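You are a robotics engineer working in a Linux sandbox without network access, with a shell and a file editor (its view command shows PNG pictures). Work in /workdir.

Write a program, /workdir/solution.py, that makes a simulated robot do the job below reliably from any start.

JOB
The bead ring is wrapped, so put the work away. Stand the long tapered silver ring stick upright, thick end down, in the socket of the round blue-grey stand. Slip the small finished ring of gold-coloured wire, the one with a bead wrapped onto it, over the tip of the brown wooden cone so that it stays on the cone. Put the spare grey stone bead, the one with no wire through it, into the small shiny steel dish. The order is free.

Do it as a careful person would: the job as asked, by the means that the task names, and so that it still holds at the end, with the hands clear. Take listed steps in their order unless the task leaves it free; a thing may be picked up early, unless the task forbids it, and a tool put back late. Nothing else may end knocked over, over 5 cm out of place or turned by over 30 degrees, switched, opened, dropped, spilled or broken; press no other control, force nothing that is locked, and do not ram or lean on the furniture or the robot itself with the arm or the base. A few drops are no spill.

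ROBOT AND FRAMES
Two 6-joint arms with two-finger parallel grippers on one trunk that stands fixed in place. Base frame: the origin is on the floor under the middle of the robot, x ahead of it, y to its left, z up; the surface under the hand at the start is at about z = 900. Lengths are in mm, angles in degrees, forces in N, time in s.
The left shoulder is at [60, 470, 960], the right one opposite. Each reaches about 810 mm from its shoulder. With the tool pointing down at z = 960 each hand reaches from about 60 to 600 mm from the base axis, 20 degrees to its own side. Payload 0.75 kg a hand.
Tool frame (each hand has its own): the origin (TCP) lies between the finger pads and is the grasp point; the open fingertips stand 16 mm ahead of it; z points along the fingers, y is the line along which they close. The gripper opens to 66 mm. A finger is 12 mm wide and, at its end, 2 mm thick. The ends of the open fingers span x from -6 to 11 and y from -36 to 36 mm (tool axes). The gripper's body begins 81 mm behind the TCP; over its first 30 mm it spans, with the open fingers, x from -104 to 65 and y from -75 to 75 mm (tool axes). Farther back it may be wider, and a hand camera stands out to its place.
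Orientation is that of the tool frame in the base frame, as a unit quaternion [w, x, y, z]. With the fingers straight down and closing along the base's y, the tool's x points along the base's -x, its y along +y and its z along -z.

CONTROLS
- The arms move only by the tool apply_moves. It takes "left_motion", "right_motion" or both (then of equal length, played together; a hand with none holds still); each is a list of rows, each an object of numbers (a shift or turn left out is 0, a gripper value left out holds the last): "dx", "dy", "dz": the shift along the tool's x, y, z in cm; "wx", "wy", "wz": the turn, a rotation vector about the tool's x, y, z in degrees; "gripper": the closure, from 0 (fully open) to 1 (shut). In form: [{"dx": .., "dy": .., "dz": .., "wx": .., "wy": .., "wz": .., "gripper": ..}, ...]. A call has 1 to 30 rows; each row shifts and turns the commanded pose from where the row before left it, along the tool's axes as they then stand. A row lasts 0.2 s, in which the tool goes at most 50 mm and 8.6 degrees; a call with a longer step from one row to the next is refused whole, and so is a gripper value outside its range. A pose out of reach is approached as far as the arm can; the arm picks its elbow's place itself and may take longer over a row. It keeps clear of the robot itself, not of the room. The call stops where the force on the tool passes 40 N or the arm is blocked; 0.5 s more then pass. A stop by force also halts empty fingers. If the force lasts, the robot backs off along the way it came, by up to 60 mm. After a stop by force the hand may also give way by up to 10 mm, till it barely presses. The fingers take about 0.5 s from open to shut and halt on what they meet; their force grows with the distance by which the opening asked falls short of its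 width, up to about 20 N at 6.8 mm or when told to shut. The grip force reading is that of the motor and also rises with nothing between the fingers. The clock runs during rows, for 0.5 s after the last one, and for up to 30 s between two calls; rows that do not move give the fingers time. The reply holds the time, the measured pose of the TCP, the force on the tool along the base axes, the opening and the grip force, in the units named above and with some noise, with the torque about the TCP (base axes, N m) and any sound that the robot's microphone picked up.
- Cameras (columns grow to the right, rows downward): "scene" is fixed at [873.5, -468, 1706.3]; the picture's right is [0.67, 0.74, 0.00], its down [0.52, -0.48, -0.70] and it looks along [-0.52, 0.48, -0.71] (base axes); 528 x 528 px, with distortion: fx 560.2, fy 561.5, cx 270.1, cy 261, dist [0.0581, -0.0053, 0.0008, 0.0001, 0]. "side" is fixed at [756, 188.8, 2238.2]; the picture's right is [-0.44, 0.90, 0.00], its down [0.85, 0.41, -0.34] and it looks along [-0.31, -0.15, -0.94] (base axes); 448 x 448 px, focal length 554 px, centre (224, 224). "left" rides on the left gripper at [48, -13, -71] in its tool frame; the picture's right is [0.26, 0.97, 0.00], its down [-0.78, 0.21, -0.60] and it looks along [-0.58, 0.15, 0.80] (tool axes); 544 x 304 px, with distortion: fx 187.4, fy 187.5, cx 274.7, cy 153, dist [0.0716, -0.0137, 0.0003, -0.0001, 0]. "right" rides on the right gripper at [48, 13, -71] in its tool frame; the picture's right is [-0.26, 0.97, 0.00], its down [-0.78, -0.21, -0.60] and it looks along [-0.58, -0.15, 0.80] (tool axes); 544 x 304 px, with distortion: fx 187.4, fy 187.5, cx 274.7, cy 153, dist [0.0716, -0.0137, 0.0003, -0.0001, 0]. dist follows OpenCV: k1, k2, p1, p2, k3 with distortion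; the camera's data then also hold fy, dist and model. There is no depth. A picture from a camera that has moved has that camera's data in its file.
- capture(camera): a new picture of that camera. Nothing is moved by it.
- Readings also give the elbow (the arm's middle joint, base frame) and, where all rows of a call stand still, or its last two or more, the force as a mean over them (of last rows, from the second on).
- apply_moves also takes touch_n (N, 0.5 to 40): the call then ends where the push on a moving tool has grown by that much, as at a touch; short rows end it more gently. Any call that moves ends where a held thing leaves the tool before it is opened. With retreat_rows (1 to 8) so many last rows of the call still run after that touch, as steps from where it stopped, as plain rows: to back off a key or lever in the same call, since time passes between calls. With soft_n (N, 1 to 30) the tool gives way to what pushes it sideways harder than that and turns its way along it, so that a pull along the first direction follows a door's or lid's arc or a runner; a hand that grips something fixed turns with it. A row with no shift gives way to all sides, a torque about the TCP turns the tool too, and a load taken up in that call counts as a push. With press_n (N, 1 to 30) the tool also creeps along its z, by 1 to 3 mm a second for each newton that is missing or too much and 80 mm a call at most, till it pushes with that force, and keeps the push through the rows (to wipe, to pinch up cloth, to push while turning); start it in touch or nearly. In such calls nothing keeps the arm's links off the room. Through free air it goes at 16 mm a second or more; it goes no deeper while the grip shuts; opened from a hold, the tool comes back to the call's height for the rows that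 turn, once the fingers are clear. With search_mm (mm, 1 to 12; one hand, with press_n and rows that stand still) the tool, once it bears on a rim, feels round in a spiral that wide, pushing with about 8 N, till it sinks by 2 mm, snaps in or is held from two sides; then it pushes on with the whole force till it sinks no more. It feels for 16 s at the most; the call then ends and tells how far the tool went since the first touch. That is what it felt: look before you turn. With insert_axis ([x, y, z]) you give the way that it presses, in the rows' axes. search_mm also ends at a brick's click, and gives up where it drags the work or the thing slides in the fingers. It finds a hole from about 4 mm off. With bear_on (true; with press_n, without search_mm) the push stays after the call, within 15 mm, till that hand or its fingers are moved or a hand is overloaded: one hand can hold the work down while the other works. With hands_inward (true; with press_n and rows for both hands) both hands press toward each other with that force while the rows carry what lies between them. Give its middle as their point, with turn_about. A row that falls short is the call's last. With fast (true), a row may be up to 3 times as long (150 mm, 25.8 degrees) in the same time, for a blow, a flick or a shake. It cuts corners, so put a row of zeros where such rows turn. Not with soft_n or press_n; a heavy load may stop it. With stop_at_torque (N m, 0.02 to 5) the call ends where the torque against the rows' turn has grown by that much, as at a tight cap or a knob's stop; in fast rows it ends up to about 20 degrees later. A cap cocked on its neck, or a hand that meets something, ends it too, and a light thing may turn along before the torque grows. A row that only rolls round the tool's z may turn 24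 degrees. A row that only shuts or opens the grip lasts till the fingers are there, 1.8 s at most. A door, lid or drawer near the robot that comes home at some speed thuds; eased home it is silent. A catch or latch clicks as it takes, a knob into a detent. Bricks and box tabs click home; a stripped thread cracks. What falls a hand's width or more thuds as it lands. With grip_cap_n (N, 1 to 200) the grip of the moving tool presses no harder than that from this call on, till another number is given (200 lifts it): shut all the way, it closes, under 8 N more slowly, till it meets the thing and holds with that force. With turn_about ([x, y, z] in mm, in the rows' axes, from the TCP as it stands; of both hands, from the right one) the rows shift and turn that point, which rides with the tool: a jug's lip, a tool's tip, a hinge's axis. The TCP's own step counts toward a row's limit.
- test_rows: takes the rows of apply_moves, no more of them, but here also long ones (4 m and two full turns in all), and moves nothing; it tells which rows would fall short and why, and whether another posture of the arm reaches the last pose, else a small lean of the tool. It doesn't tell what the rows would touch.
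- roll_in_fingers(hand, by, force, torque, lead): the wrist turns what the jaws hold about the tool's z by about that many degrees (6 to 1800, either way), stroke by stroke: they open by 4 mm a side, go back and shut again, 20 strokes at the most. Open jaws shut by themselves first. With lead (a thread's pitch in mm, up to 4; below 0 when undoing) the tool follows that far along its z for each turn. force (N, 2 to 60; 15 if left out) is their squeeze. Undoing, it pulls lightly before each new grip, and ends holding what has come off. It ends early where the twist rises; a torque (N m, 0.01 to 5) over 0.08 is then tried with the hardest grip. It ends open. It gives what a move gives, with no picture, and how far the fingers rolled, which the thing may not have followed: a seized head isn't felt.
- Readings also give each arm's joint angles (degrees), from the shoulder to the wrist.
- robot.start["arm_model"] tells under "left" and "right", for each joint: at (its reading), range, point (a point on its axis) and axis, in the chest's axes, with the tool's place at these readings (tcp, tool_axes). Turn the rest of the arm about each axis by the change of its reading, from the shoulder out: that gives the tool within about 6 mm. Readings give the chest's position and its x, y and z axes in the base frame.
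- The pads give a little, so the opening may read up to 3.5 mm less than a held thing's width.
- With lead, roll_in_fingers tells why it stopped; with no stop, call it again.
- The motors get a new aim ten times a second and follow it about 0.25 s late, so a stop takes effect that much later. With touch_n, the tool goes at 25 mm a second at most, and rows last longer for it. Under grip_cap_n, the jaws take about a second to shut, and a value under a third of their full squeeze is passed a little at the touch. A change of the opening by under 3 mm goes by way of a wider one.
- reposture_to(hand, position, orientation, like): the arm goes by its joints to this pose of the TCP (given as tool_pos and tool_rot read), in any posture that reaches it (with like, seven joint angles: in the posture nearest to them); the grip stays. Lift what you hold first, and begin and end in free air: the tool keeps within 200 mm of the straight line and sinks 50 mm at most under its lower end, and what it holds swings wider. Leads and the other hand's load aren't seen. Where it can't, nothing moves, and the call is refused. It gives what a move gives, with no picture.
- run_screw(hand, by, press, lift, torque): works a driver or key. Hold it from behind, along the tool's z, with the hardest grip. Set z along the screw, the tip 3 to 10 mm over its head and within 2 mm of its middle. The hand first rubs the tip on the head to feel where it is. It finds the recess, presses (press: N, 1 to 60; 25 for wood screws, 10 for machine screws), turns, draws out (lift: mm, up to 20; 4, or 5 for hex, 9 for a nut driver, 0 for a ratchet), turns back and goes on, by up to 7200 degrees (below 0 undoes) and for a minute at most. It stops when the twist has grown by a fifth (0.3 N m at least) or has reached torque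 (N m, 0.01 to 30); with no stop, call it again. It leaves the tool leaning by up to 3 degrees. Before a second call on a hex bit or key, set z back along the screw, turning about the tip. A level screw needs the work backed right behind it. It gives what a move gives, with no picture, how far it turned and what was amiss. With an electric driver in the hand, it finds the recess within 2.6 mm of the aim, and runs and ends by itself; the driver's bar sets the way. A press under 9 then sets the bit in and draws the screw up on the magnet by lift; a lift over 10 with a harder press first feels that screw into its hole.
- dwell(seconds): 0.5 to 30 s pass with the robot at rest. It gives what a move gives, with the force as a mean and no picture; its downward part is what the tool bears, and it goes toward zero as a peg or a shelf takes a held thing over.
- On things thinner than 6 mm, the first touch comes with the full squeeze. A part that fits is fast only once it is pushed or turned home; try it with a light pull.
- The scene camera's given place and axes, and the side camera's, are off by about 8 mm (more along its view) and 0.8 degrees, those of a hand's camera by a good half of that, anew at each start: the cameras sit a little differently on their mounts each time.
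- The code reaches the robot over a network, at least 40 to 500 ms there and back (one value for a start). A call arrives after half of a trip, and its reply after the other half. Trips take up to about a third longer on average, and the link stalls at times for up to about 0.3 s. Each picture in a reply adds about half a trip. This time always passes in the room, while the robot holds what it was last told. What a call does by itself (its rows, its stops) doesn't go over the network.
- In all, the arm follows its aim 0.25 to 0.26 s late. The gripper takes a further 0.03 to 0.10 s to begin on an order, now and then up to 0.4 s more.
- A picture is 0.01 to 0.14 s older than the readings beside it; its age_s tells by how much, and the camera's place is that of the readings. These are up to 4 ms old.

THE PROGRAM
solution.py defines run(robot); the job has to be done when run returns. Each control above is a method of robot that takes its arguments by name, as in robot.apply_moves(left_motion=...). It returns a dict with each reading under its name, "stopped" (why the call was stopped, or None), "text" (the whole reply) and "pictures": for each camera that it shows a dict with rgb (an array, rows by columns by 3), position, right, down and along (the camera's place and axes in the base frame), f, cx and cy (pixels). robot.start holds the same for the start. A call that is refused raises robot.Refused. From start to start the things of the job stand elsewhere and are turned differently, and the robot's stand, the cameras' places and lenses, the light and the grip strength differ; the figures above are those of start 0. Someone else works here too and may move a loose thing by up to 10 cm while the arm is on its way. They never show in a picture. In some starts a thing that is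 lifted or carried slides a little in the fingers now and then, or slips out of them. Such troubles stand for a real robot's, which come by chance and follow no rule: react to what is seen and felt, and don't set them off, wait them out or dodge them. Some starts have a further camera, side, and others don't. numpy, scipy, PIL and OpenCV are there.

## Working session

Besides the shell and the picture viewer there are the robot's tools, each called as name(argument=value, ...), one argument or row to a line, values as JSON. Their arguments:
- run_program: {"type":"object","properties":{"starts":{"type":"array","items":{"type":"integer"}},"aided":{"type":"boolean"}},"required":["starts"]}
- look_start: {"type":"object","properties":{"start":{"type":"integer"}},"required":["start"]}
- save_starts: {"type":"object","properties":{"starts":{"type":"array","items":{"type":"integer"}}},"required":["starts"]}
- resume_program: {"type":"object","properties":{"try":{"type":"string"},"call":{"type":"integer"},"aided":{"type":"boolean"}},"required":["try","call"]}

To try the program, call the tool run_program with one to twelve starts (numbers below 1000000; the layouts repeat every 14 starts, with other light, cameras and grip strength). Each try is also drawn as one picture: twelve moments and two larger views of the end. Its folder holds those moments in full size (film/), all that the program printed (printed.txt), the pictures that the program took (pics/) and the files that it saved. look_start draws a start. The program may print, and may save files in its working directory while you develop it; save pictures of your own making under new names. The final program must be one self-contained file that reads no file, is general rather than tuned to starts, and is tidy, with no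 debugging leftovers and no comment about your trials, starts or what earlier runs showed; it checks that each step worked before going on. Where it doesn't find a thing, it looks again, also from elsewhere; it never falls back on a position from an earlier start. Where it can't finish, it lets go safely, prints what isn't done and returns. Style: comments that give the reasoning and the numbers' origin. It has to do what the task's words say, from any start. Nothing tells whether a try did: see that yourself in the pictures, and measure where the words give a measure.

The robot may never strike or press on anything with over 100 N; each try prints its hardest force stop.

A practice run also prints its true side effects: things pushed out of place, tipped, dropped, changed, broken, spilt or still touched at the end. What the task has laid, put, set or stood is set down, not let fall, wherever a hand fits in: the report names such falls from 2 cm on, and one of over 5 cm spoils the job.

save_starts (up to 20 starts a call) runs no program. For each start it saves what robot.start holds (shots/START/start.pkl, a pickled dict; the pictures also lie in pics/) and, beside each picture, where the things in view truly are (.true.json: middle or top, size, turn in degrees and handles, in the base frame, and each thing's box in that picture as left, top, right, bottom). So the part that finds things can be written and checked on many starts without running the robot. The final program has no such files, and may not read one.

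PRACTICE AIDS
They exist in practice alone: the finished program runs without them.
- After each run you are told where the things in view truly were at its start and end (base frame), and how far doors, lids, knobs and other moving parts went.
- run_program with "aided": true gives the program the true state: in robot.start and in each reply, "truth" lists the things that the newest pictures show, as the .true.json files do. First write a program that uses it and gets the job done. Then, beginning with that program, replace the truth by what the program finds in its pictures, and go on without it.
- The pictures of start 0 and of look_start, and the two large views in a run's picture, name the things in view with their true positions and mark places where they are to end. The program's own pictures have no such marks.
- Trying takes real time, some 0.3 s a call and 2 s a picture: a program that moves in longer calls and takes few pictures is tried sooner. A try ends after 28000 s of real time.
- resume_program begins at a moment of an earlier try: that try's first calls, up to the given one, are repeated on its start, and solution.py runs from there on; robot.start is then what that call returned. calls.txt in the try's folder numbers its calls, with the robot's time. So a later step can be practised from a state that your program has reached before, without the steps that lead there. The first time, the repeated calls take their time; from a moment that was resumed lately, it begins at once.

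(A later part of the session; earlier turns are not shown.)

```bash
cd /workdir && cat dev/wrap.py dv.sh ed.py cr.py co.py mont.py; cat t26.py; cat t16.py; cat rp.py; ls runs runs/013*
```

```text
# ================= development wrapper
import pickle, time as _time, traceback, os
np.set_printoptions(suppress=True, linewidth=220, precision=2)
LOG = []
import builtins as _b, sys as _sys
_dev = open('dev.txt', 'w') if not _sys.argv[0].startswith(('rp', 't')) else None
def print(*a, **k):
    if _dev: _b.print(*a, file=_dev, flush=True)
    if not _dev or str(a[0]).startswith(('Trouble', 'Not done', 'Traceback', '   !!', '   ~~')): _b.print(*a, **k)
class Spy:
    def __init__(s, robot):
        s._r = robot; s.start = robot.start; s.Refused = robot.Refused; LOG.append(('start', {}, robot.start)); s.t = 0
    def __getattr__(s, n):
        def f(**kw):
            r = getattr(s._r, n)(**kw); LOG.append((n, kw, r)); s.t = r.get('time', s.t)
            if r.get('stopped'): print('   !! stopped', r['stopped'])
            for k in r:
                if 'sound' in k or 'hear' in k: print('   ~~', k, r[k])
            return r
        return f
_say = []
_search = search
def search(pic, shape, base, start, spread):
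    v, sc = _search(pic, shape, base, start, spread)
    n = getattr(shape, '__name__', '?').replace('_shape', '').replace('<lambda>', 'fing')
    if sc > 0.4 or not (np.any(start) or np.max(spread) == 14): _say.append(f"{n}{'*' if np.any(start) or np.max(spread) == 14 else ''}:{sc:.2f}")
    return v, sc
_fit = Belief.fit
def fit(self, pic, shape, seen, T):
    T0 = seen(); x0 = self.x.copy(); P = self.P.copy()
    ok = _fit(self, pic, shape, seen, T)
    d = self.x - x0
    m = d @ np.linalg.pinv(P, 1e-10, hermitian=True) @ d if ok else -1
    X, uv, nn = matches(pic, shape, seen(), 1.5)
    rms = np.sqrt(np.mean(((pic.pixels(carry(seen(), X)) - uv) * nn).sum(-1) ** 2)) if len(X) else -1
    _say.append(f"[{'m%.0f' % m if ok else 'NO'} d{norm((seen() - T0)[:3, 3]):.1f} n{len(X)} r{rms:.2f}]")
    return ok
Belief.fit = fit
_look = Bench.look
def overlay(bench, arm, data, file, sc=2):
    pic = Picture(data); pic.pose = arm.camera()
    im = cv2.resize(np.ascontiguousarray(data['rgb'][..., ::-1]), None, fx=sc, fy=sc, interpolation=cv2.INTER_CUBIC)
    todo = [(raised_stick_shape if n == 'stick' and abs(bench.place(n)[2, 3] - 911.3) > 2 else SHAPES[n], bench.place(n)) for n in SHAPES if n in bench.belief]
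    todo.append((lambda e: fingers_shape(arm.gap), arm.tool()))
    for shape, T in todo:
        T = inv(pic.pose) @ T
        for X, t, cue, w in shape(inv(T)[:3, 3]):
            if len(X) == 0: continue
            for u in pic.pixels(carry(T, X)):
                if abs(u).max() < 2000:
                    a = ((u + .5) * sc - .5).round().astype(int)
                    im[max(a[1], 0):max(a[1] + 1, 0), max(a[0], 0):max(a[0] + 2, 0)] = (255, 0, 255)
    cv2.imwrite(file, im, [cv2.IMWRITE_JPEG_QUALITY, 92])
def look(self, arm, *names, **kw):
    _say.clear(); t0 = _time.process_time()
    r = _look(self, arm, *names, **kw)
    n = len(LOG) - 1; LOG[-1][1]['names'] = names
    print(f"  LOOK {n} {arm.side[0]} {names} {'ok' if r else 'MISS'} {_time.process_time() - t0:.1f}s", *_say)
    overlay(self, arm, LOG[-1][2]['pictures'][arm.side], f'o{n:03d}.jpg')
    return r
Bench.look = look
_follow = Arm.follow
def follow(self, path, **kw):
    import sys
    who = sys._getframe(1).f_code.co_name + '<' + sys._getframe(2).f_code.co_name
    q0 = self.q
    try: _follow(self, path, **kw)
    finally:
        r = LOG[-1][2]; goal = self.forward(path[-1] + self.error())
        if VERBOSE: print(f"{len(LOG) - 1:3d} {self.side[0]} t={self.bench.robot.t:.0f} {who:22s} to={goal[:3, 3].round(0)} err={(self.tool() - goal)[:3, 3].round(1)} res={(self.q - path[-1]).round(1)} sag={self.sag.round(1)} f={np.array(r.get(self.side + '_mean force', r.get(self.side + '_force', 0))).round(0)} gap={self.gap}")
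Arm.follow = follow
_grip = Arm.grip
def grip(self, *a, **kw):
    _grip(self, *a, **kw); print(f"{len(LOG) - 1:3d} {self.side[0]} GRIP {a} gap={self.gap} gf={LOG[-1][2][self.side + '_grip_force']} tip={carry(self.tool(), [TIP])[0].round(1)}")
Arm.grip = grip
_hold = Bench.hold
def hold(self, name, arm):
    LOG[-1][1].setdefault('events', []).append(('hold', name, arm.side)); _hold(self, name, arm)
Bench.hold = hold
_release = Bench.release
def release(self, name):
    LOG[-1][1].setdefault('events', []).append(('release', name, '')); _release(self, name)
Bench.release = release
_lay = Bench.lay
def lay(self, name, v):
    import sys
    if sys._getframe(1).f_code.co_name != 'spot': LOG[-1][1].setdefault('events', []).append(('relay', name, ''))
    _lay(self, name, v)
Bench.lay = lay
_finds = finds
def finds(pic, shape, T, spread):
    v, sc = _finds(pic, shape, T, spread); print('   FINDS', v, round(sc, 2)); return v, sc
_init = Bench.__init__
BENCH = []
def init(self, robot):
    _init(self, robot); BENCH.append(self)
Bench.__init__ = init
VERBOSE = True
_run = run
def run(robot):
    try: _run(Spy(robot))
    except Exception: print(traceback.format_exc())
    finally:
        if BENCH:
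            b = BENCH[-1].belief
            for n, i in b.slots.items(): print(n, b[n], np.sqrt(np.abs(np.diag(b.P)[i])))
        print('CPU', _time.process_time())
        pickle.dump(LOG, open('log.pkl', 'wb'))
#!/bin/bash
# compact view of dev.txt
sed -E 's/ res=\[[^]]*\] sag=\[[^]]*\]//; s/ +/ /g; s/(stand|dish|cone):-?0\.[0-3][0-9] ?//g' runs/$1/dev.txt | cut -c1-200
def sub(f,*pairs):
    p='/workdir/'+f; s=open(p).read()
    for a,b in zip(pairs[::2],pairs[1::2]):
        assert s.count(a)==1,(f,a,s.count(a))
        s=s.replace(a,b)
    open(p,'w').write(s)
import sys,pickle,cv2,numpy as np
from mont import mont
# cr.py run scale x0 y0 x1 y1 calls...
L=pickle.load(open(f'/workdir/runs/{sys.argv[1]}/log.pkl','rb')); sc=float(sys.argv[2]); x0,y0,x1,y1=map(int,sys.argv[3:7])
ims=[]
for i in map(int,sys.argv[7:]):
    d=list(L[i][2]['pictures'].values())[0]
    im=cv2.resize(np.ascontiguousarray(d['rgb'][y0:y1,x0:x1,::-1]),None,fx=sc,fy=sc,interpolation=cv2.INTER_CUBIC); cv2.putText(im,str(i),(3,14),0,0.5,(0,0,255),1); ims.append(im)
mont(ims,'pics/m.png',max(1,int(1500//ims[0].shape[1])))
import sys,cv2,numpy as np
from mont import mont
# co.py run scale x0 y0 x1 y1 calls...   crops of the overlays (picture pixels)
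sc=float(sys.argv[2])/2; x0,y0,x1,y1=[2*int(a) for a in sys.argv[3:7]]
ims=[]
for i in map(int,sys.argv[7:]):
    im=cv2.resize(cv2.imread(f'/workdir/runs/{sys.argv[1]}/o{i:03d}.jpg')[y0:y1,x0:x1],None,fx=sc,fy=sc,interpolation=cv2.INTER_CUBIC); cv2.putText(im,str(i),(3,14),0,0.5,(0,0,255),1); ims.append(im)
mont(ims,'pics/m.png',max(1,int(1600//ims[0].shape[1])))
import sys,cv2,numpy as np,glob
def mont(files,out,cols=3,scale=1,label=True):
    ims=[]
    for f in files:
        im=cv2.imread(f) if isinstance(f,str) else f
        if scale!=1: im=cv2.resize(im,None,fx=scale,fy=scale,interpolation=cv2.INTER_CUBIC if scale>1 else cv2.INTER_AREA)
        if label and isinstance(f,str): cv2.putText(im,f.split('/')[-1][:-4],(3,14),0,0.5,(0,0,255),1)
        ims.append(im)
    h=max(i.shape[0] for i in ims); w=max(i.shape[1] for i in ims)
    ims=[cv2.copyMakeBorder(i,0,h-i.shape[0],0,w-i.shape[1],0) for i in ims]
    while len(ims)%cols: ims.append(np.zeros_like(ims[0]))
    cv2.imwrite(out,np.vstack([np.hstack(ims[k:k+cols]) for k in range(0,len(ims),cols)]))
if __name__=='__main__':
    mont(sys.argv[3:],'pics/m.png',int(sys.argv[1]),float(sys.argv[2]))
exec(open('rp.py').read().split("if __name__")[0])
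finds=_finds
def bright(i,o,u): return (light(o)-np.maximum(light(i),light(u)))/0.1
def loop(eye):
    X,t=circle(9.9,0,36,eye); f=unit(X[:,:2])@unit(eye[:2])>0.3
    return [(X[f],t[f],bright,0.7)]
def hanging(eye):
    X, tangent = stone((3, 7.5, 5.5), eye - (LOOP - 1, 0, 0))
    return [(X + (LOOP - 1, 0, 0), tangent, grey_edge, 0)]
for f in sorted(glob.glob('/tmp/01[0-3]_start*.pkl')):
    L=pickle.load(open(f,'rb')); neg=[];pos=[]; on=False; was=False
    for d in L:
        P=d['places']
        if 'ring' in d['holder'] and P['ring'][2,3]>940: was=True
        if d['holder'] or d['tool'][2,3]<1015 or 'cone' not in P: continue
        pic=Picture(d['data']); pic.pose=d['cam']
        Y=carry(inv(pic.pose),[P['cone'][:3,3]])
        if not(norm(Y)<250 and norm(pic.pixels(Y)[0]-(275,85))<50): continue
        v,sc=finds(pic,loop,raised(pose(P['cone'][:3,3]),42),(1.5,1.5,8,10,10,0))
        v,s2=finds(pic,hanging,raised(pose(P['cone'][:3,3]),38),(1.5,1.5,6,0,0,180))
        (pos if was else neg).append(f'{sc:.2f}+{s2:.2f}')
    print(f[5:-4],'pos',*pos[:4],'neg',*neg[:4])
exec(open('rp.py').read().split("if __name__")[0])
# collects (picture, camera pose, belief places) for every look of the given runs
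import io, contextlib
for d in sys.argv[1:]:
    out=[]
    def cb(i,b,a,rep): out.append(dict(i=i,data=rep['pictures'][a.side],cam=a.camera(),side=a.side,tool=a.tool(),gap=a.gap,places={n:b.place(n) for n in SHAPES if n in b.belief},holder={n:h.side for n,h in b.holder.items()},names=LOG[-1][1].get('names'),truth=true_of(rep) if 'truth' in rep else None))
    with contextlib.redirect_stdout(open(f'/tmp/{d}.txt','w')): replay(d,out='/tmp/rp_'+d,each=cb)
    pickle.dump(out,open(f'/tmp/{d}.pkl','wb'))
"""replay(dir, upto): rebuilds the belief from a logged run with the present source."""
import glob, os, re, sys, pickle
exec(''.join(open(f).read() for f in sorted(glob.glob('/workdir/src/[a-z]_*.py')))+open('/workdir/dev/wrap.py').read())
from mont import mont
def replay(d, upto=9999, out='/tmp/rp', skip=False, each=None):
    log=pickle.load(open(f'/workdir/runs/{d}/log.pkl','rb'))
    names={int(m[1]):eval(m[2]) for m in re.finditer(r'LOOK (\d+) . (\(.*?\))',open(glob.glob(f'/workdir/runs/{d}/dev.txt').pop() if os.path.exists(f'/workdir/runs/{d}/dev.txt') else f'/workdir/runs/{d}/printed.txt').read())}
    class R:
        start=log[0][2]; Refused=Exception
        def capture(s,camera): return s.now
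    r=R(); LOG.clear(); LOG.append(log[0]); b=Bench(r); os.makedirs(out,exist_ok=True); os.chdir(out)
    for i,(n,kw,rep) in enumerate(log[1:upto+1],1):
        LOG.append((n,{},rep))
        if n=='capture':
            r.now=rep
            if i in names:
                a=b.arms[kw['camera']=='right']
                if skip and i==upto: a.reading=Picture(rep['pictures'][a.side]).pose@inv(a.mount); break
                b.look(a,*[n for n in names[i] if not (n=='stick' and b.holder.get(n) is a)])
                if each: each(i,b,a,rep)
        else:
            for a in b.arms: a.read(rep)
        for e,name,side in kw.get('events',[]):
            if e=='hold': b.hold(name,b.arms[side=='right']); print('HOLD',name,carry(b.holder[name].tool(),[TIP]))
            elif e=='release': b.release(name)
            elif e=='relay': b.lay(name,b.belief[name])
            elif name in b.holder: b.release(name); b.lay(name,b.belief[name])
    os.chdir('/workdir')
    return b,log
def true_of(rep):
    t=rep['truth']; return {x['name']:x for x in (t['things'] if isinstance(t,dict) else t)}
def draw(data,pic,shape,T,sc=3,box=None):
    im=cv2.resize(np.ascontiguousarray(data['rgb'][...,::-1]),None,fx=sc,fy=sc,interpolation=cv2.INTER_CUBIC)
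    T=inv(pic.pose)@T
    for X,t,cue,w in shape(inv(T)[:3,3]):
        uv,nn,k=traced(pic,T,X,t); m=rate(pic,cue,uv,nn,1.0+w*k)
        for u,k in zip(uv,m):
            if abs(u).max()<2000: cv2.circle(im,tuple(((u+.5)*sc-.5).round().astype(int)),1,(0,200,0) if k>.4 else (0,0,255),-1)
    return im if box is None else im[box[1]*sc:box[3]*sc,box[0]*sc:box[2]*sc]
if __name__=='__main__':
    replay(sys.argv[1],int(sys.argv[2]) if len(sys.argv)>2 else 9999)
runs:
002_start0
003_start0
004_start1
004_start2
004_start4
005_start1
006_start1
008_start1
008_start4
009_start0
009_start1
009_start10
010_start0
010_start1
011_start10
011_start11
011_start12
011_start13
011_start2
011_start3
011_start4
011_start5
011_start6
011_start7
011_start8
011_start9
012_start10
012_start11
012_start12
012_start2
012_start5
012_start7
013_start11
013_start14
013_start15
013_start16
013_start17
013_start18
013_start19
013_start20
013_start21
013_start22
013_start23
013_start24

runs/013_start11:
calls.txt
dev.txt
film
film.png
log.pkl
o003.jpg
o005.jpg
o008.jpg
o010.jpg
o012.jpg
o014.jpg
o016.jpg
o020.jpg
o024.jpg
o026.jpg
o030.jpg
o033.jpg
o035.jpg
o039.jpg
o042.jpg
o044.jpg
o049.jpg
o051.jpg
o055.jpg
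o057.jpg
o060.jpg
o062.jpg
o066.jpg
o073.jpg
o075.jpg
o081.jpg
o087.jpg
o089.jpg
o094.jpg
o096.jpg
o100.jpg
o102.jpg
o104.jpg
o110.jpg
pics
printed.txt
solution.py

runs/013_start14:
calls.txt
dev.txt
film
film.png
log.pkl
o003.jpg
o005.jpg
o008.jpg
o011.jpg
o014.jpg
o016.jpg
o018.jpg
o022.jpg
o026.jpg
o028.jpg
o032.jpg
o035.jpg
o038.jpg
o042.jpg
o045.jpg
o048.jpg
o052.jpg
o054.jpg
o058.jpg
o060.jpg
o062.jpg
o064.jpg
o068.jpg
o075.jpg
o077.jpg
o082.jpg
o088.jpg
o090.jpg
o092.jpg
o097.jpg
o101.jpg
o103.jpg
o105.jpg
o111.jpg
pics
printed.txt
solution.py

runs/013_start15:
calls.txt
dev.txt
film
film.png
log.pkl
o003.jpg
o005.jpg
o008.jpg
o010.jpg
o012.jpg
o014.jpg
o016.jpg
o020.jpg
o024.jpg
o026.jpg
o030.jpg
o033.jpg
o035.jpg
o039.jpg
o042.jpg
o044.jpg
o046.jpg
o048.jpg
o052.jpg
o054.jpg
o056.jpg
o059.jpg
o061.jpg
o063.jpg
o066.jpg
o069.jpg
o071.jpg
o073.jpg
o076.jpg
o078.jpg
o080.jpg
o083.jpg
o086.jpg
o088.jpg
o090.jpg
o093.jpg
o095.jpg
o097.jpg
o099.jpg
o104.jpg
o107.jpg
o110.jpg
o112.jpg
o115.jpg
o118.jpg
o121.jpg
o123.jpg
o125.jpg
o127.jpg
o130.jpg
o132.jpg
o134.jpg
o137.jpg
o142.jpg
o145.jpg
o148.jpg
o151.jpg
o153.jpg
o155.jpg
o160.jpg
o167.jpg
o169.jpg
o173.jpg
o179.jpg
o181.jpg
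o184.jpg
o186.jpg
o190.jpg
o192.jpg
o194.jpg
o200.jpg
pics
printed.txt
solution.py

runs/013_start16:
calls.txt
dev.txt
film
film.png
log.pkl
o003.jpg
o005.jpg
o008.jpg
o010.jpg
o012.jpg
o014.jpg
o016.jpg
o020.jpg
o025.jpg
o028.jpg
o030.jpg
o033.jpg
o035.jpg
o037.jpg
o039.jpg
o041.jpg
o046.jpg
o050.jpg
o052.jpg
o056.jpg
o059.jpg
o061.jpg
o065.jpg
o068.jpg
o070.jpg
o072.jpg
o074.jpg
o078.jpg
o081.jpg
o083.jpg
o085.jpg
o091.jpg
o098.jpg
o100.jpg
o104.jpg
o110.jpg
o112.jpg
o117.jpg
o122.jpg
o126.jpg
o128.jpg
o130.jpg
o136.jpg
pics
printed.txt
solution.py

runs/013_start17:
calls.txt
dev.txt
film
film.png
log.pkl
o003.jpg
o005.jpg
o008.jpg
o010.jpg
o012.jpg
o014.jpg
o016.jpg
o020.jpg
o027.jpg
o030.jpg
o033.jpg
o038.jpg
o040.jpg
o042.jpg
o044.jpg
o046.jpg
o048.jpg
o050.jpg
o052.jpg
o055.jpg
o058.jpg
o060.jpg
o065.jpg
o068.jpg
o070.jpg
o072.jpg
o074.jpg
o078.jpg
o080.jpg
o082.jpg
o085.jpg
o087.jpg
o089.jpg
o092.jpg
o097.jpg
o099.jpg
o101.jpg
o103.jpg
o105.jpg
o107.jpg
o109.jpg
o114.jpg
o116.jpg
o118.jpg
o120.jpg
o122.jpg
o124.jpg
o126.jpg
o128.jpg
o133.jpg
o135.jpg
o137.jpg
o139.jpg
o141.jpg
o143.jpg
o145.jpg
o147.jpg
o152.jpg
o154.jpg
o156.jpg
o158.jpg
o160.jpg
o162.jpg
o164.jpg
o166.jpg
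o171.jpg
o173.jpg
o175.jpg
o177.jpg
o179.jpg
o181.jpg
o183.jpg
o185.jpg
o190.jpg
o192.jpg
o194.jpg
o196.jpg
o198.jpg
o200.jpg
o202.jpg
o204.jpg
o209.jpg
o211.jpg
o213.jpg
o215.jpg
o217.jpg
o219.jpg
o222.jpg
o225.jpg
o227.jpg
o229.jpg
o233.jpg
o240.jpg
o242.jpg
o247.jpg
o253.jpg
o255.jpg
o259.jpg
o262.jpg
o266.jpg
o268.jpg
o270.jpg
o276.jpg
pics
printed.txt
solution.py

runs/013_start18:
calls.txt
dev.txt
film
film.png
log.pkl
o003.jpg
o005.jpg
o008.jpg
o010.jpg
o012.jpg
o014.jpg
o016.jpg
o020.jpg
o024.jpg
o026.jpg
o030.jpg
o033.jpg
o035.jpg
o040.jpg
o043.jpg
o045.jpg
o047.jpg
o049.jpg
o053.jpg
o055.jpg
o058.jpg
o060.jpg
o066.jpg
o073.jpg
o075.jpg
o081.jpg
o087.jpg
o089.jpg
o094.jpg
o098.jpg
o102.jpg
o104.jpg
o106.jpg
o112.jpg
pics
printed.txt
solution.py

runs/013_start19:
calls.txt
dev.txt
film
film.png
log.pkl
o003.jpg
o008.jpg
o010.jpg
o013.jpg
o015.jpg
o017.jpg
o019.jpg
o021.jpg
o025.jpg
o029.jpg
o031.jpg
o035.jpg
o038.jpg
o040.jpg
o044.jpg
o047.jpg
o049.jpg
o051.jpg
o053.jpg
o057.jpg
o060.jpg
o062.jpg
o064.jpg
o069.jpg
o076.jpg
o078.jpg
o082.jpg
o088.jpg
o090.jpg
o095.jpg
o100.jpg
o104.jpg
o106.jpg
o108.jpg
o114.jpg
pics
printed.txt
solution.py

runs/013_start20:
calls.txt
dev.txt
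film
film.png
log.pkl
o003.jpg
o006.jpg
o009.jpg
o011.jpg
o013.jpg
o015.jpg
o017.jpg
o022.jpg
o026.jpg
o028.jpg
o032.jpg
o035.jpg
o037.jpg
o042.jpg
o045.jpg
o047.jpg
o050.jpg
o054.jpg
o059.jpg
o061.jpg
o063.jpg
o065.jpg
o069.jpg
o076.jpg
o078.jpg
o083.jpg
o089.jpg
o091.jpg
o094.jpg
o099.jpg
o103.jpg
o105.jpg
o107.jpg
o113.jpg
pics
printed.txt
solution.py

runs/013_start21:
calls.txt
dev.txt
film
film.png
log.pkl
o003.jpg
o005.jpg
o008.jpg
o010.jpg
o012.jpg
o014.jpg
o016.jpg
o020.jpg
o024.jpg
o026.jpg
o030.jpg
o033.jpg
o035.jpg
o039.jpg
o042.jpg
o045.jpg
o048.jpg
o050.jpg
o054.jpg
o057.jpg
o059.jpg
o061.jpg
o065.jpg
o072.jpg
o074.jpg
o078.jpg
o084.jpg
o086.jpg
o089.jpg
o092.jpg
o096.jpg
o098.jpg
o100.jpg
o106.jpg
pics
printed.txt
solution.py

runs/013_start22:
dev.txt
o003.jpg
o005.jpg
o008.jpg
o010.jpg
o012.jpg
o014.jpg
o016.jpg
o020.jpg
o024.jpg
o026.jpg
o030.jpg
o032.jpg
o037.jpg
o039.jpg
o041.jpg
o046.jpg
o048.jpg
o050.jpg
o055.jpg
o057.jpg
o059.jpg
o064.jpg
o066.jpg
o068.jpg
o073.jpg
o075.jpg
o077.jpg
o082.jpg
o084.jpg
o086.jpg
o091.jpg
o095.jpg
o097.jpg
o099.jpg
o102.jpg
o104.jpg
o106.jpg
o108.jpg
o113.jpg
o116.jpg
o119.jpg
o124.jpg
o127.jpg
o130.jpg
o135.jpg
o138.jpg
o141.jpg
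o146.jpg
o149.jpg
o152.jpg
o157.jpg
o160.jpg
o163.jpg
o168.jpg
o171.jpg
o174.jpg
o179.jpg
o183.jpg
o185.jpg
o187.jpg
o190.jpg
o192.jpg
o194.jpg
o196.jpg
o201.jpg
o204.jpg
o207.jpg
o212.jpg
o215.jpg
o218.jpg
o223.jpg
o226.jpg
o229.jpg
o234.jpg
o237.jpg
o240.jpg
o245.jpg
o248.jpg
o251.jpg
o256.jpg
o259.jpg
o262.jpg
o267.jpg
o271.jpg
o273.jpg
o275.jpg
o278.jpg
o280.jpg
o282.jpg
o284.jpg
o289.jpg
o291.jpg
o293.jpg
o298.jpg
o300.jpg
o302.jpg
o307.jpg
o310.jpg
o313.jpg
o318.jpg
o321.jpg
o324.jpg
o329.jpg
o332.jpg
o335.jpg
o340.jpg
pics
printed.txt
solution.py

runs/013_start23:
calls.txt
dev.txt
film
film.png
log.pkl
o003.jpg
o005.jpg
o008.jpg
o010.jpg
o012.jpg
o014.jpg
o016.jpg
o020.jpg
o024.jpg
o026.jpg
o030.jpg
o033.jpg
o035.jpg
o039.jpg
o042.jpg
o044.jpg
o047.jpg
o049.jpg
o053.jpg
o056.jpg
o058.jpg
o060.jpg
o064.jpg
o071.jpg
o073.jpg
o077.jpg
o083.jpg
o085.jpg
o090.jpg
o093.jpg
o097.jpg
o099.jpg
o101.jpg
o103.jpg
o105.jpg
o112.jpg
o114.jpg
o119.jpg
o121.jpg
o125.jpg
o127.jpg
o129.jpg
o131.jpg
o133.jpg
o140.jpg
o142.jpg
o146.jpg
o148.jpg
o152.jpg
o164.jpg
o166.jpg
o169.jpg
o171.jpg
o173.jpg
o175.jpg
o177.jpg
o179.jpg
o183.jpg
o189.jpg
o191.jpg
o196.jpg
o201.jpg
o205.jpg
o207.jpg
o209.jpg
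o215.jpg
pics
printed.txt
solution.py

runs/013_start24:
calls.txt
dev.txt
film
film.png
log.pkl
o003.jpg
o005.jpg
o008.jpg
o010.jpg
o012.jpg
o014.jpg
o016.jpg
o020.jpg
o024.jpg
o026.jpg
o030.jpg
o032.jpg
o035.jpg
o037.jpg
o041.jpg
o044.jpg
o046.jpg
o049.jpg
o051.jpg
o055.jpg
o057.jpg
o060.jpg
o062.jpg
o068.jpg
o075.jpg
o077.jpg
o081.jpg
o087.jpg
o089.jpg
o093.jpg
o095.jpg
o099.jpg
o101.jpg
o103.jpg
o109.jpg
pics
printed.txt
solution.py
```

```bash
cd /workdir && for r in 013_start23 013_start14 013_start19; do echo == $r; ./dv.sh $r | sed -n '/GRIP (0, 200)/,$p' | grep -E 'OFFSET|push|Trouble|GRIP' | cut -c1-210 | head -60; done
```

```text
== 013_start23
 65 r GRIP (0, 200) gap=24.5 gf=28.3 tip=[ 539.9 -157.5 904.1]
 69 r GRIP (52.6,) gap=52.9 gf=0.2 tip=[ 390.3 -160. 905.1]
 78 r GRIP (0, 200) gap=21.8 gf=28.4 tip=[ 463.8 -157.3 907.2]
 OFFSET [-7.05 -0.62 34.87] axis [12.11 -8.2 55.4 ] held [ 3.45 0.36 11.11 179.91 -1.88 -180.46] stand [366.58 -19.61 900.01]
 OFFSET [-7.75 -3.32 35.3 ] axis [12.22 -7.15 55.52] held [ 3.35 0.37 10.55 179.91 -2.85 -180.76] stand [366.88 -19.64 900.05]
 OFFSET [-5.36 2.72 11.78] axis [13.33 -8.83 55.02] held [ 3.38 0.38 10.51 179.91 -2.85 -180.74] stand [366.96 -19.66 900.05]
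 OFFSET [-3.45 1.97 3.38] axis [13.33 -8.84 55.02] held [ 3.5 0.42 10.5 179.91 -2.84 -180.77] stand [367.02 -19.67 900.05]
 94 r t=263 line<push to=[ 384. -44. 1066.] err=[ 0. -0.1 2.5] f=[ 3. 1. -0.] gap=21.8
 95 r t=266 line<push to=[ 389. -47. 1062.] err=[-1.6 1.1 4.5] f=[-1. 2. -1.] gap=21.8
 96 r t=268 line<push to=[ 388. -47. 1057.] err=[-0.5 0.5 9.3] f=[ 1. 3. -1.] gap=21.8
 OFFSET [-0.73 0.05 -6.84] axis [13.37 -9.56 54.89] held [ 4.14 0.36 10.54 179.91 -3.22 -180.71] stand [366.37 -18.69 900.08]
 98 r t=275 line<push to=[ 361. -28. 1054.] err=[ 0.4 -1.5 15.6] f=[-2. -2. 6.] gap=21.8
 OFFSET [ 0.87 -1.84 -1.81] axis [ 0.04 0.36 57.3 ] held [ 2.59 0.47 10.53 179.91 -6.48 -180.46] stand [366.32 -18.84 900.08]
100 r t=282 line<push to=[ 361. -28. 1020.] err=[ 1.2 -2.6 49.4] f=[-0. -4. 22.] gap=21.8
 OFFSET [ 5.9 7.56 -6.57] axis [-2.85 -4.77 57.03] held [ 3.8 0.59 10.37 179.91 -7.03 -180.48] stand [366.36 -19.07 900.1 ]
102 r t=290 line<push to=[ 361. -28. 1015.] err=[ 0.3 -2.2 49.5] f=[-1. -4. 18.] gap=21.8
 OFFSET [ 8.12 9.38 -5.68] axis [-4.11 -5.82 56.85] held [ 3.56 0.63 10.45 179.91 -7.1 -180.5 ] stand [366.44 -19.24 900.12]
104 r t=298 line<push to=[ 361. -29. 1009.] err=[ 0.9 -2.9 55.4] f=[-5. -6. 25.] gap=21.8
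 OFFSET [ 8.43 9.87 -5.36] axis [-3.98 -6.7 56.77] held [ 3.17 0.63 10.53 179.91 -7.13 -180.47] stand [366.54 -19.23 900.13]
Trouble: the stick does not reach the floor of the socket
 OFFSET [-6.53 6.43 37.7 ] axis [ 15.31 -11.11 54.09] held [ 3.74 0.58 10.38 179.91 -7.08 -179.14] stand [366.09 -19.14 900.12]
 OFFSET [-6.4 5.16 40. ] axis [ 15.16 -11.63 54.02] held [ 4.1 0.27 9.65 179.91 -6.94 -178.96] stand [366.6 -19.34 900.13]
 OFFSET [-3.28 2.25 12.92] axis [13.15 -8.89 55.06] held [ 4.11 0.3 9.59 179.91 -6.99 -178.99] stand [366.61 -19.35 900.13]
 OFFSET [-3.16 2.3 4.22] axis [12.98 -8.93 55.09] held [ 3.94 0.33 9.6 179.91 -6.97 -179.01] stand [366.63 -19.37 900.13]
122 r t=346 line<push to=[ 384. -43. 1065.] err=[ 0.8 -1. 5.1] f=[ 1. 1. -3.] gap=21.8
123 r t=348 line<push to=[ 389. -46. 1061.] err=[-2.7 1.3 8.9] f=[-2. 0. -2.] gap=21.8
124 r t=351 line<push to=[ 388. -46. 1056.] err=[-1.6 -0.1 13.5] f=[0. 4. 4.] gap=21.9
 OFFSET [-0.56 1.72 -4.16] axis [13.31 -9.91 54.85] held [ 4.85 0.23 9.55 179.91 -7.21 -179.04] stand [365.8 -18.98 900.14]
126 r t=358 line<push to=[ 360. -27. 1054.] err=[ 0.6 -1.7 13.7] f=[ 2. -1. 1.] gap=21.8
 OFFSET [ 4.49 2.42 -1.78] axis [-2.05 -2.14 57.22] held [ 4.3 0.15 9.66 179.91 -7.18 -179.08] stand [366.04 -19.12 900.14]
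128 r t=364 line<push to=[ 360. -27. 1021.] err=[ 0.6 -3.5 48.9] f=[-0. -3. 17.] gap=21.8
 OFFSET [ 7.91 7.37 -1.46] axis [-3.86 -5.56 56.9 ] held [ 4.24 0.16 9.66 179.91 -7.2 -179.1 ] stand [366.32 -19.23 900.15]
130 r t=372 line<push to=[ 361. -28. 1015.] err=[ 0.1 -4. 54.4] f=[-0. -4. 23.] gap=21.8
 OFFSET [ 8.51 7.35 -0.96] axis [-4.22 -6.01 56.83] held [ 4.1 0.18 9.72 179.91 -7.23 -179.14] stand [366.22 -19.15 900.15]
132 r t=380 line<push to=[ 361. -28. 1009.] err=[-0.1 -4.6 60.6] f=[-2. -8. 30.] gap=21.8
 OFFSET [ 9.21 8.71 -0.91] axis [-4.66 -6.59 56.73] held [ 4.14 0.2 9.71 179.91 -7.23 -179.16] stand [366.16 -19.42 900.16]
Trouble: the stick does not reach the floor of the socket
 OFFSET [-8.4 4.35 33.81] axis [ 15.32 -10.16 54.27] held [ 5.01 0.08 9.5 179.91 -7.28 -178.48] stand [366.03 -19.4 900.15]
 OFFSET [-8.72 2.25 36.13] axis [ 14.94 -10.22 54.37] held [ 5.36 0.02 8.93 179.91 -7.32 -178.47] stand [366.36 -19.22 900.19]
 OFFSET [-3.26 1.92 14.03] axis [12.98 -9.05 55.07] held [ 5.2 0.03 8.86 179.91 -7.29 -178.47] stand [366.41 -19.27 900.19]
 OFFSET [-1.96 1.75 4.01] axis [12.55 -8.74 55.22] held [ 5.16 0.03 8.83 179.91 -7.28 -178.49] stand [366.46 -19.31 900.19]
149 r t=426 line<push to=[ 384. -43. 1067.] err=[0.4 0.1 3.8] f=[ 3. 4. -2.] gap=21.8
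150 r t=429 line<push to=[ 389. -46. 1063.] err=[-2.5 1.2 7.5] f=[-1. 0. 0.] gap=21.8
151 r t=432 line<push to=[ 388. -45. 1058.] err=[-0.5 -0.1 12.4] f=[ 1. 2. -1.] gap=21.8
 OFFSET [0.73 3.46 0.79] axis [ 12.51 -10.59 54.91] held [ 5.23 0.06 8.85 179.91 -7.29 -178.49] stand [366.76 -19.52 900.2 ]
Trouble: the stick has not gone into the socket
160 r GRIP (41.7,) gap=41.7 gf=0.0 tip=[ 466. -156.5 908.8]
184 r GRIP (0, 200) gap=21.8 gf=27.8 tip=[ 465. -154.4 905.7]
 OFFSET [-5.59 -1.82 32.09] axis [12.23 -8.08 55.39] held [ 3.84 0.25 9.95 179.75 -1.57 -180.53] stand [366.1 -19.79 900.24]
 OFFSET [-5.85 -3.82 32.24] axis [12.24 -7.21 55.51] held [ 3.79 0.27 9.88 179.75 -2.35 -180.75] stand [366.15 -19.76 900.25]
 OFFSET [-4.92 2.93 13.63] axis [13.21 -9.3 54.97] held [ 3.79 0.28 9.73 179.75 -2.34 -180.74] stand [366.17 -19.78 900.25]
 OFFSET [-3.14 2.48 5.18] axis [12.78 -8.97 55.13] held [ 3.81 0.32 9.59 179.75 -2.27 -180.7 ] stand [366.17 -19.74 900.26]
202 r t=576 line<push to=[ 384. -44. 1066.] err=[ 0.5 -0.3 2.6] f=[-2. -1. -3.] gap=21.8
203 r t=579 line<push to=[ 389. -47. 1062.] err=[-0.4 0.3 5. ] f=[-2. -0. -1.] gap=21.8
204 r t=581 line<push to=[ 388. -46. 1057.] err=[ 0.8 -0.4 6. ] f=[ 0. -1. 0.] gap=21.7
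 OFFSET [ 0.62 -0.64 -8.87] axis [13.37 -9.3 54.94] held [ 4.49 0.33 9.62 179.75 -2.61 -180.67] stand [365.83 -19.14 900.27]
206 r t=588 line<push to=[ 361. -27. 1054.] err=[ 1.6 -0.8 -1.6] f=[-0. 0. -2.] gap=21.7
 OFFSET [ 2.06 -2.68 -22.37] axis [ 0.36 0.17 57.3 ] held [ 4.32 0.24 9.5 179.75 -2.83 -180.52] stand [365.93 -18.82 900.29]
208 r t=594 line<push to=[ 361. -27. 1023.] err=[ 2.2 -1.1 1.8] f=[-3. -3. -5.] gap=21.7
 OFFSET [ 3.85 -3.17 -52.62] axis [ 0. 0.31 57.3 ] held [ 4.93 0.05 9.61 179.75 -3.12 -180.44] stand [365.79 -18.49 900.3 ]
== 013_start14
 69 l GRIP (0, 200) gap=25.2 gf=22.9 tip=[535.2 36.5 908.5]
 73 l GRIP (53.1,) gap=53.1 gf=0.0 tip=[332. 91.7 910.4]
 83 l GRIP (0, 200) gap=21.8 gf=22.9 tip=[406.3 92.8 912.8]
 OFFSET [-6.38 2.32 39.12] axis [10.73 10.81 55.24] held [ 3.87 -0.39 15.15 -179.66 -2.92 180.63] stand [359.15 177.51 900.21]
 OFFSET [-6.18 3.45 39.19] axis [10.47 11.03 55.25] held [ 3.69 -0.19 14.1 -179.66 -2.68 180.64] stand [359.24 177.57 900.22]
 OFFSET [-2.23 -1.55 13.15] axis [10.84 11.42 55.09] held [ 3.44 -0.16 13.88 -179.66 -2.58 180.71] stand [359.28 177.56 900.22]
 OFFSET [-1.79 -1.63 1.65] axis [11.15 11.1 55.1 ] held [ 3.59 -0.17 13.79 -179.66 -2.52 180.74] stand [359.34 177.56 900.22]
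 98 l t=326 line<push to=[ 369. 207. 1066.] err=[-1.2 -0.3 3.1] f=[ 3. -1. 2.] gap=21.9
 99 l t=328 line<push to=[ 373. 211. 1062.] err=[-1.5 -0.7 2.1] f=[ 0. -3. -6.] gap=21.9
100 l t=331 line<push to=[ 372. 210. 1057.] err=[-0.4 -0. 5.9] f=[ 0. -0. -5.] gap=21.9
 OFFSET [ 0.05 -1.02 -5.82] axis [10.83 12.18 54.93] held [ 3.44 -0.21 13.91 -179.66 -2.64 180.74] stand [359.68 177.47 900.22]
102 l t=338 line<push to=[ 350. 187. 1051.] err=[-0.3 0.4 0.2] f=[ 3. -4. -2.] gap=21.9
 OFFSET [ -0.58 0.47 -22.1 ] axis [ 0.06 0.03 57.3 ] held [ 3.38 -0.26 13.87 -179.66 -2.67 180.8 ] stand [359.67 177.35 900.22]
104 l t=345 line<push to=[ 350. 187. 1021.] err=[-0.2 -0.2 4.9] f=[ 2. -1. -4.] gap=21.9
 OFFSET [ 1.08 0.56 -48.57] axis [-0.2 0.24 57.3 ] held [ 3.7 -0.22 13.98 -179.66 -2.83 180.84] stand [359.33 176.57 900.21]
107 l GRIP (66,) gap=65.5 gf=0.1 tip=[ 361.6 176.2 1024.5]
== 013_start19
 70 r GRIP (0, 200) gap=25.0 gf=32.9 tip=[ 528.7 -160.3 905.2]
 74 r GRIP (52.6,) gap=52.7 gf=0.2 tip=[ 393.9 -160.8 906.7]
 83 r GRIP (0, 200) gap=21.7 gf=33.0 tip=[ 464.8 -159.5 906.6]
 OFFSET [-5.56 -0.53 33.4 ] axis [12.31 -7.93 55.4 ] held [ 3.45 0.16 10.52 179.86 -1.43 -180.48] stand [354.41 -21.74 900.11]
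 OFFSET [-6.11 -3.24 33.76] axis [12.37 -7.16 55.49] held [ 3.45 0.07 9.37 179.86 -2.09 -180.72] stand [354.22 -21.5 900.11]
 OFFSET [-3.02 1.24 11.38] axis [13.06 -8.35 55.16] held [ 3.4 0.1 9.35 179.86 -2.19 -180.73] stand [354.14 -21.48 900.1 ]
 OFFSET [-4.14 2.15 2.68] axis [13.54 -8.57 55.01] held [ 3.42 0.09 9.26 179.86 -2.17 -180.75] stand [354.04 -21.39 900.09]
101 r t=327 line<push to=[ 372. -44. 1066.] err=[ 0.1 -0.5 2. ] f=[ 0. -2. -1.] gap=21.9
102 r t=330 line<push to=[ 377. -47. 1062.] err=[-1.4 0.9 5.3] f=[-1. -1. 1.] gap=21.9
103 r t=333 line<push to=[ 376. -47. 1057.] err=[ 0.1 -0.5 6.7] f=[-1. -3. -1.] gap=21.9
 OFFSET [ 0.02 0.04 -6.05] axis [13.29 -9.44 54.93] held [ 3.6 0.09 9.23 179.86 -2.23 -180.62] stand [354.08 -20.89 900.09]
105 r t=339 line<push to=[ 350. -29. 1052.] err=[ 0.5 -1.1 0.7] f=[-1. -3. -4.] gap=21.9
 OFFSET [ 1.35 -1.95 -20.95] axis [-0.05 0.06 57.3 ] held [ 3.75 0.08 9.23 179.86 -2.32 -180.58] stand [354.2 -20.4 900.1]
107 r t=346 line<push to=[ 349. -28. 1022.] err=[ 0.9 -1.1 4.2] f=[ 0. -2. 2.] gap=21.7
 OFFSET [ 2.09 -1.75 -48.81] axis [-0.19 -0.09 57.3 ] held [ 4.08 0.06 9.31 179.86 -2.46 -180.58] stand [353.95 -19.97 900.09]
110 r GRIP (66,) gap=65.6 gf=0.1 tip=[ 360. -16. 1024.1]
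```

```bash
cd /workdir && for r in runs/012_start* runs/013_start*; do echo -n "$(basename $r) "; grep -E 'OFFSET|push' $r/dev.txt | awk '/push/{p=1;next} p&&/OFFSET/{sub(/.*OFFSET /,""); sub(/ axis.*/,""); gsub(/ +/," "); printf "%s ", $0; p=0}'; echo; done | cut -c1-260
```

```text
012_start10 [-1.04 0.96 -6.87] [ 0.33 -0.8 -20.81] [ 0.52 -0.36 -49.73] 
012_start11 [-0.62 1.4 -8.34] [ 0.64 -0.45 -23.01] [ 1.33 -0.75 -54.7 ] 
012_start12 [-0.98 1.23 -6.38] [ 1.08 -1.17 -20.45] [ 0.7 -1.1 -49.71] 
012_start2 [-0.69 0.72 -6.16] [ 0. -0.49 -19.79] [ -1.11 1.6 -47.93] 
012_start5 [ 0.61 -0.28 -6.54] [ 1.18 -1.77 -20.1 ] [ 1.51 -1.11 -50.14] 
012_start7 [-0.04 -0.15 -6.97] [ 1.71 -2.31 -21.35] [ 2.33 -2.51 -52. ] 
013_start11 [-0.83 1.25 -7.43] [ 1.48 -0.9 -19.99] [ 2.92 -0.99 -48.25] 
013_start14 [ 0.05 -1.02 -5.82] [ -0.58 0.47 -22.1 ] [ 1.08 0.56 -48.57] 
013_start15 [-0.32 0.54 -7.24] [ 1.04 -1.39 -19.99] [ 1.85 -2.17 -50.65] 
013_start16 [-0.67 0.77 -7.06] [ 0.12 -0.56 -19.83] [ 0.11 0.2 -49.93] 
013_start17 [-0.84 1.27 -6.74] [ 1.22 -1.75 -20.52] [ 2.36 -1.98 -50.69] 
013_start18 [-0.7 1.32 -7.18] [ 0.86 -1.07 -19.54] [ 1.22 0.04 -50.26] 
013_start19 [ 0.02 0.04 -6.05] [ 1.35 -1.95 -20.95] [ 2.09 -1.75 -48.81] 
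013_start20 [-1.36 1.33 -5.97] [ 0.2 -0.42 -18.31] [ 0.91 -0.02 -49.02] 
013_start21 [-0.2 0.13 -6.53] [ 0.98 -1.75 -22.19] [ 1.33 -1.37 -50.73] 
013_start22 
013_start23 [-0.73 0.05 -6.84] [ 0.87 -1.84 -1.81] [ 5.9 7.56 -6.57] [ 8.12 9.38 -5.68] [ 8.43 9.87 -5.36] [-0.56 1.72 -4.16] [ 4.49 2.42 -1.78] [ 7.91 7.37 -1.46] [ 8.51 7.35 -0.96] [ 9.21 8.71 -0.91] [0.73 3.46 0.79] [ 0.62 -0.64 -8.87] [ 2.06 -2.68 -22.37] 
013_start24 [-0.11 0.16 -7.31] [ 1.31 -1.62 -21.89] [ 1.54 -2.5 -51.69] 
```

```bash
cd /workdir && python3 cr.py 013_start23 4 210 40 330 150 93 97 99 121 125 127 148 152 201 205 207 209
```

```text
(no output)
```

View /workdir/pics/m.png

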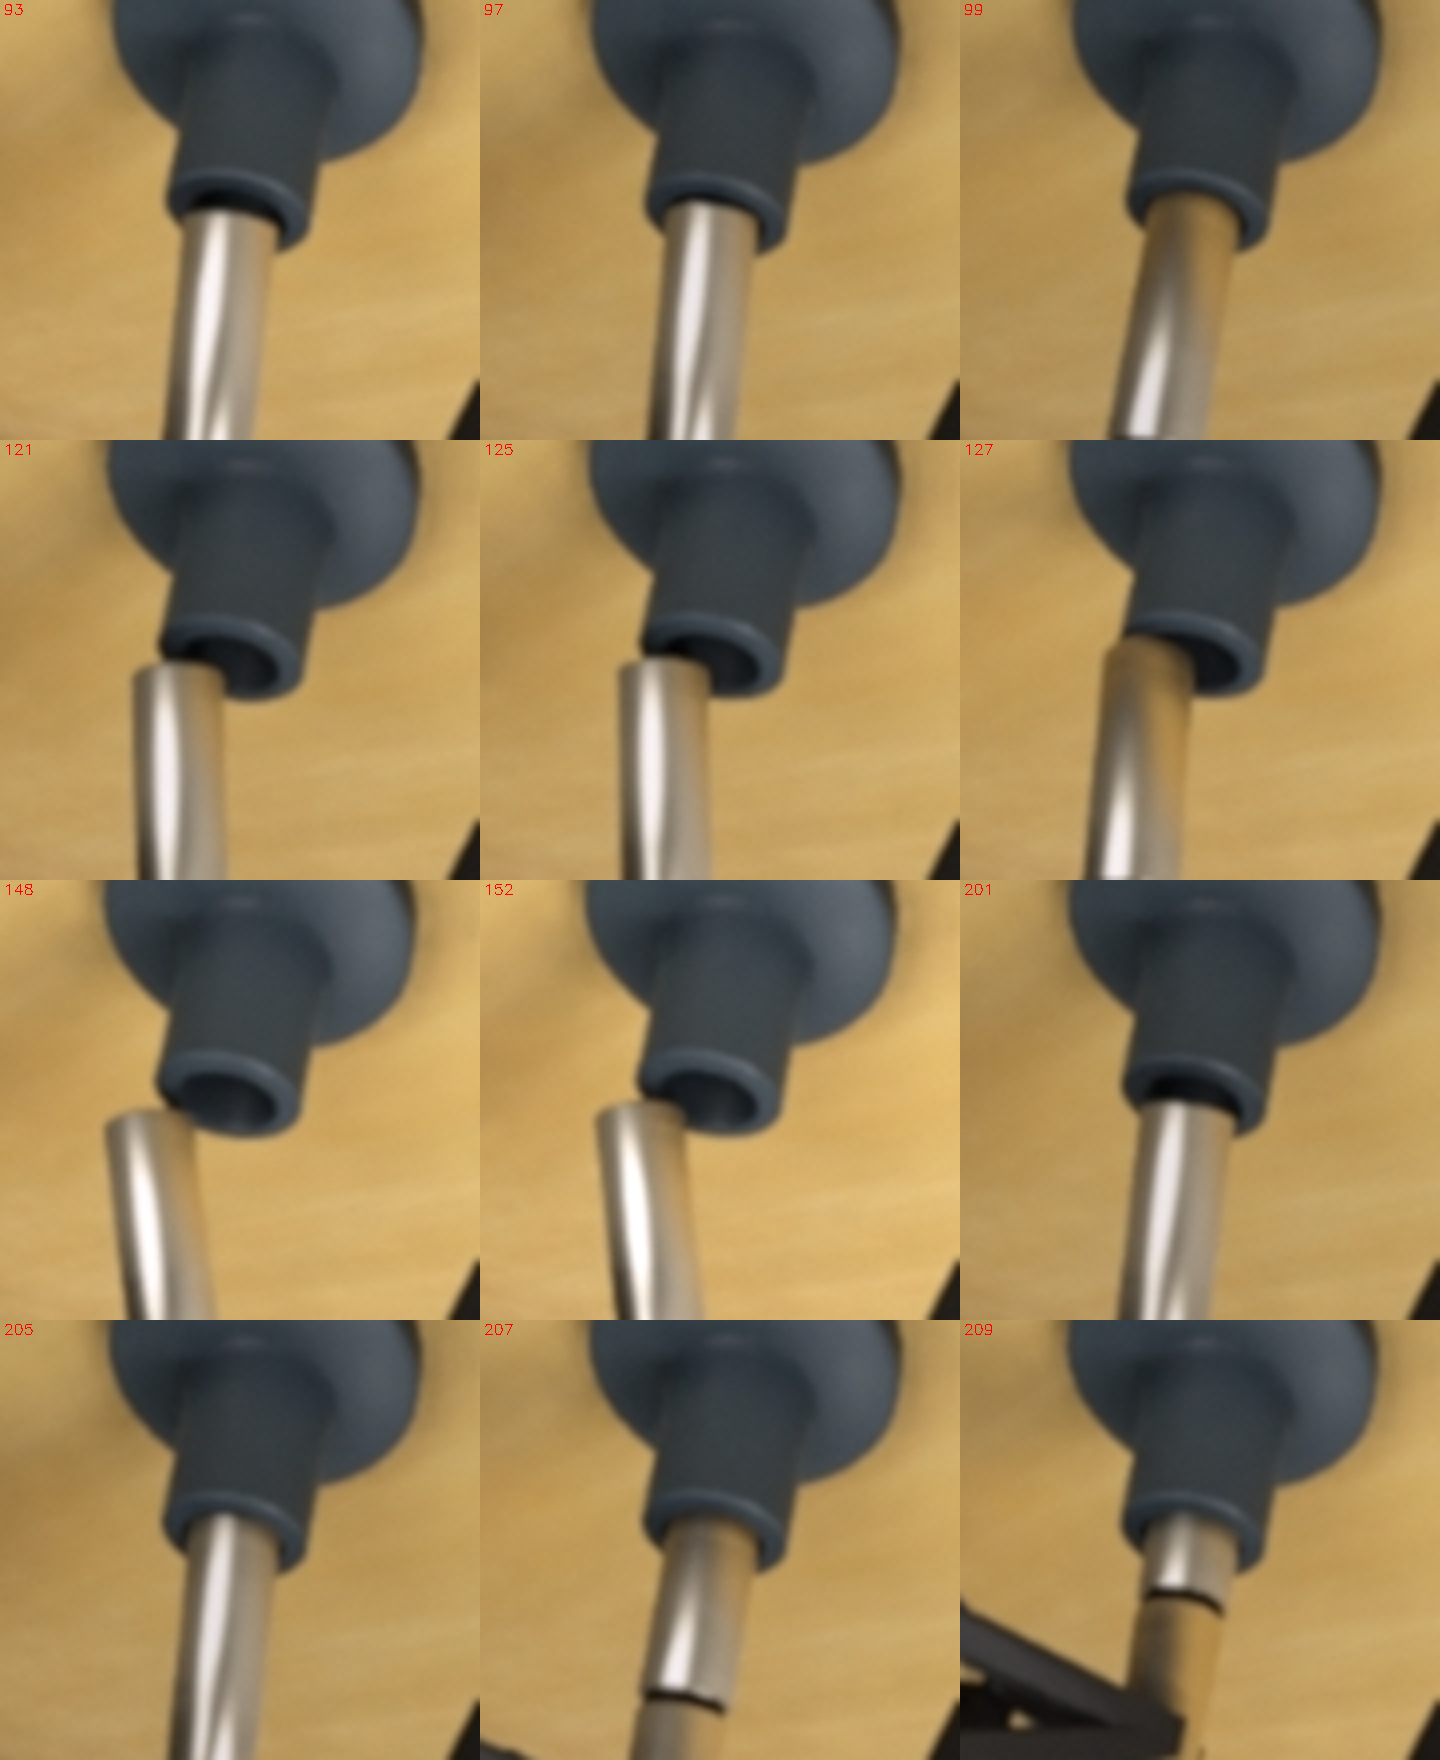

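```bash
cd /workdir && python3 co.py 013_start23 2.6 170 30 370 304 97 99 101 105 112 114 121 148 201; ./dv.sh 013_start23 | grep -E 'LOOK (97|99|101|103|105|112|114|119|121|125|140|142|146|148) '
```

```text
 LOOK 97 l ('stand', 'stick') ok 1.8s stand:0.71 [m0 d0.1 n97 r0.29] cone:0.82 [m0 d0.2 n81 r0.29] raised_stick:0.81 [m20 d4.0 n124 r0.56]
 LOOK 99 l ('stand', 'stick') ok 2.2s stand:0.78 [m0 d0.2 n94 r0.36] cone:0.83 [m0 d0.3 n82 r0.33] raised_stick:0.83 [NO d0.0 n41 r0.99] [m2 d1.9 n113 r0.41]
 LOOK 101 l ('stand', 'stick') ok 1.9s stand:0.77 [m0 d0.2 n96 r0.31] cone:0.82 [m0 d0.1 n81 r0.32] raised_stick:0.78 [m12 d6.4 n50 r0.86]
 LOOK 103 l ('stand', 'stick') ok 1.8s stand:0.77 [m0 d0.2 n94 r0.29] cone:0.82 [m0 d0.2 n81 r0.30] raised_stick:0.81 [m0 d0.4 n45 r0.74]
 LOOK 105 l ('stand', 'stick') ok 1.6s stand:0.71 [m0 d0.1 n95 r0.27] cone:0.82 [m0 d0.1 n82 r0.31] raised_stick:0.80 [m2 d0.6 n46 r0.85]
 LOOK 112 l ('stand', 'stick') ok 1.2s stand:0.80 [m0 d0.7 n107 r0.25] raised_stick:0.83 [m26 d1.1 n69 r0.75]
 LOOK 114 l ('stand', 'stick') ok 1.8s stand:0.83 [m0 d0.8 n107 r0.25] cone:0.83 [m0 d0.2 n81 r0.32] raised_stick:0.73 [m6 d2.8 n54 r0.77]
 LOOK 119 l ('stand', 'stick') ok 2.0s stand:0.83 [m0 d0.2 n106 r0.30] cone:0.81 [m0 d0.4 n82 r0.36] raised_stick:0.76 [m0 d0.3 n63 r0.81]
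 LOOK 121 l ('stand', 'stick') ok 1.7s stand:0.76 [m0 d0.1 n98 r0.30] cone:0.83 [m0 d0.1 n83 r0.35] raised_stick:0.75 [m1 d1.0 n56 r0.76]
 LOOK 125 l ('stand', 'stick') ok 1.9s stand:0.80 [m0 d0.4 n98 r0.28] cone:0.80 [m0 d0.4 n81 r0.32] raised_stick:0.77 [m17 d6.3 n62 r0.84]
 LOOK 140 l ('stand', 'stick') ok 1.4s stand:0.80 [m0 d0.7 n107 r0.25] raised_stick:0.86 [m24 d1.3 n58 r0.85]
 LOOK 142 l ('stand', 'stick') ok 1.6s stand:0.82 [m0 d0.7 n107 r0.27] cone:0.82 [m0 d0.6 n81 r0.25] raised_stick:0.60 [m11 d2.9 n35 r0.81]
 LOOK 146 l ('stand', 'stick') ok 2.1s stand:0.84 [m0 d0.1 n107 r0.27] cone:0.83 [m0 d0.2 n81 r0.31] raised_stick:0.57 [m2 d1.4 n37 r0.82]
 LOOK 148 l ('stand', 'stick') ok 2.0s stand:0.82 [m0 d0.3 n107 r0.31] cone:0.81 [m0 d0.1 n81 r0.26] raised_stick:0.58 [m1 d0.4 n41 r0.89]
```

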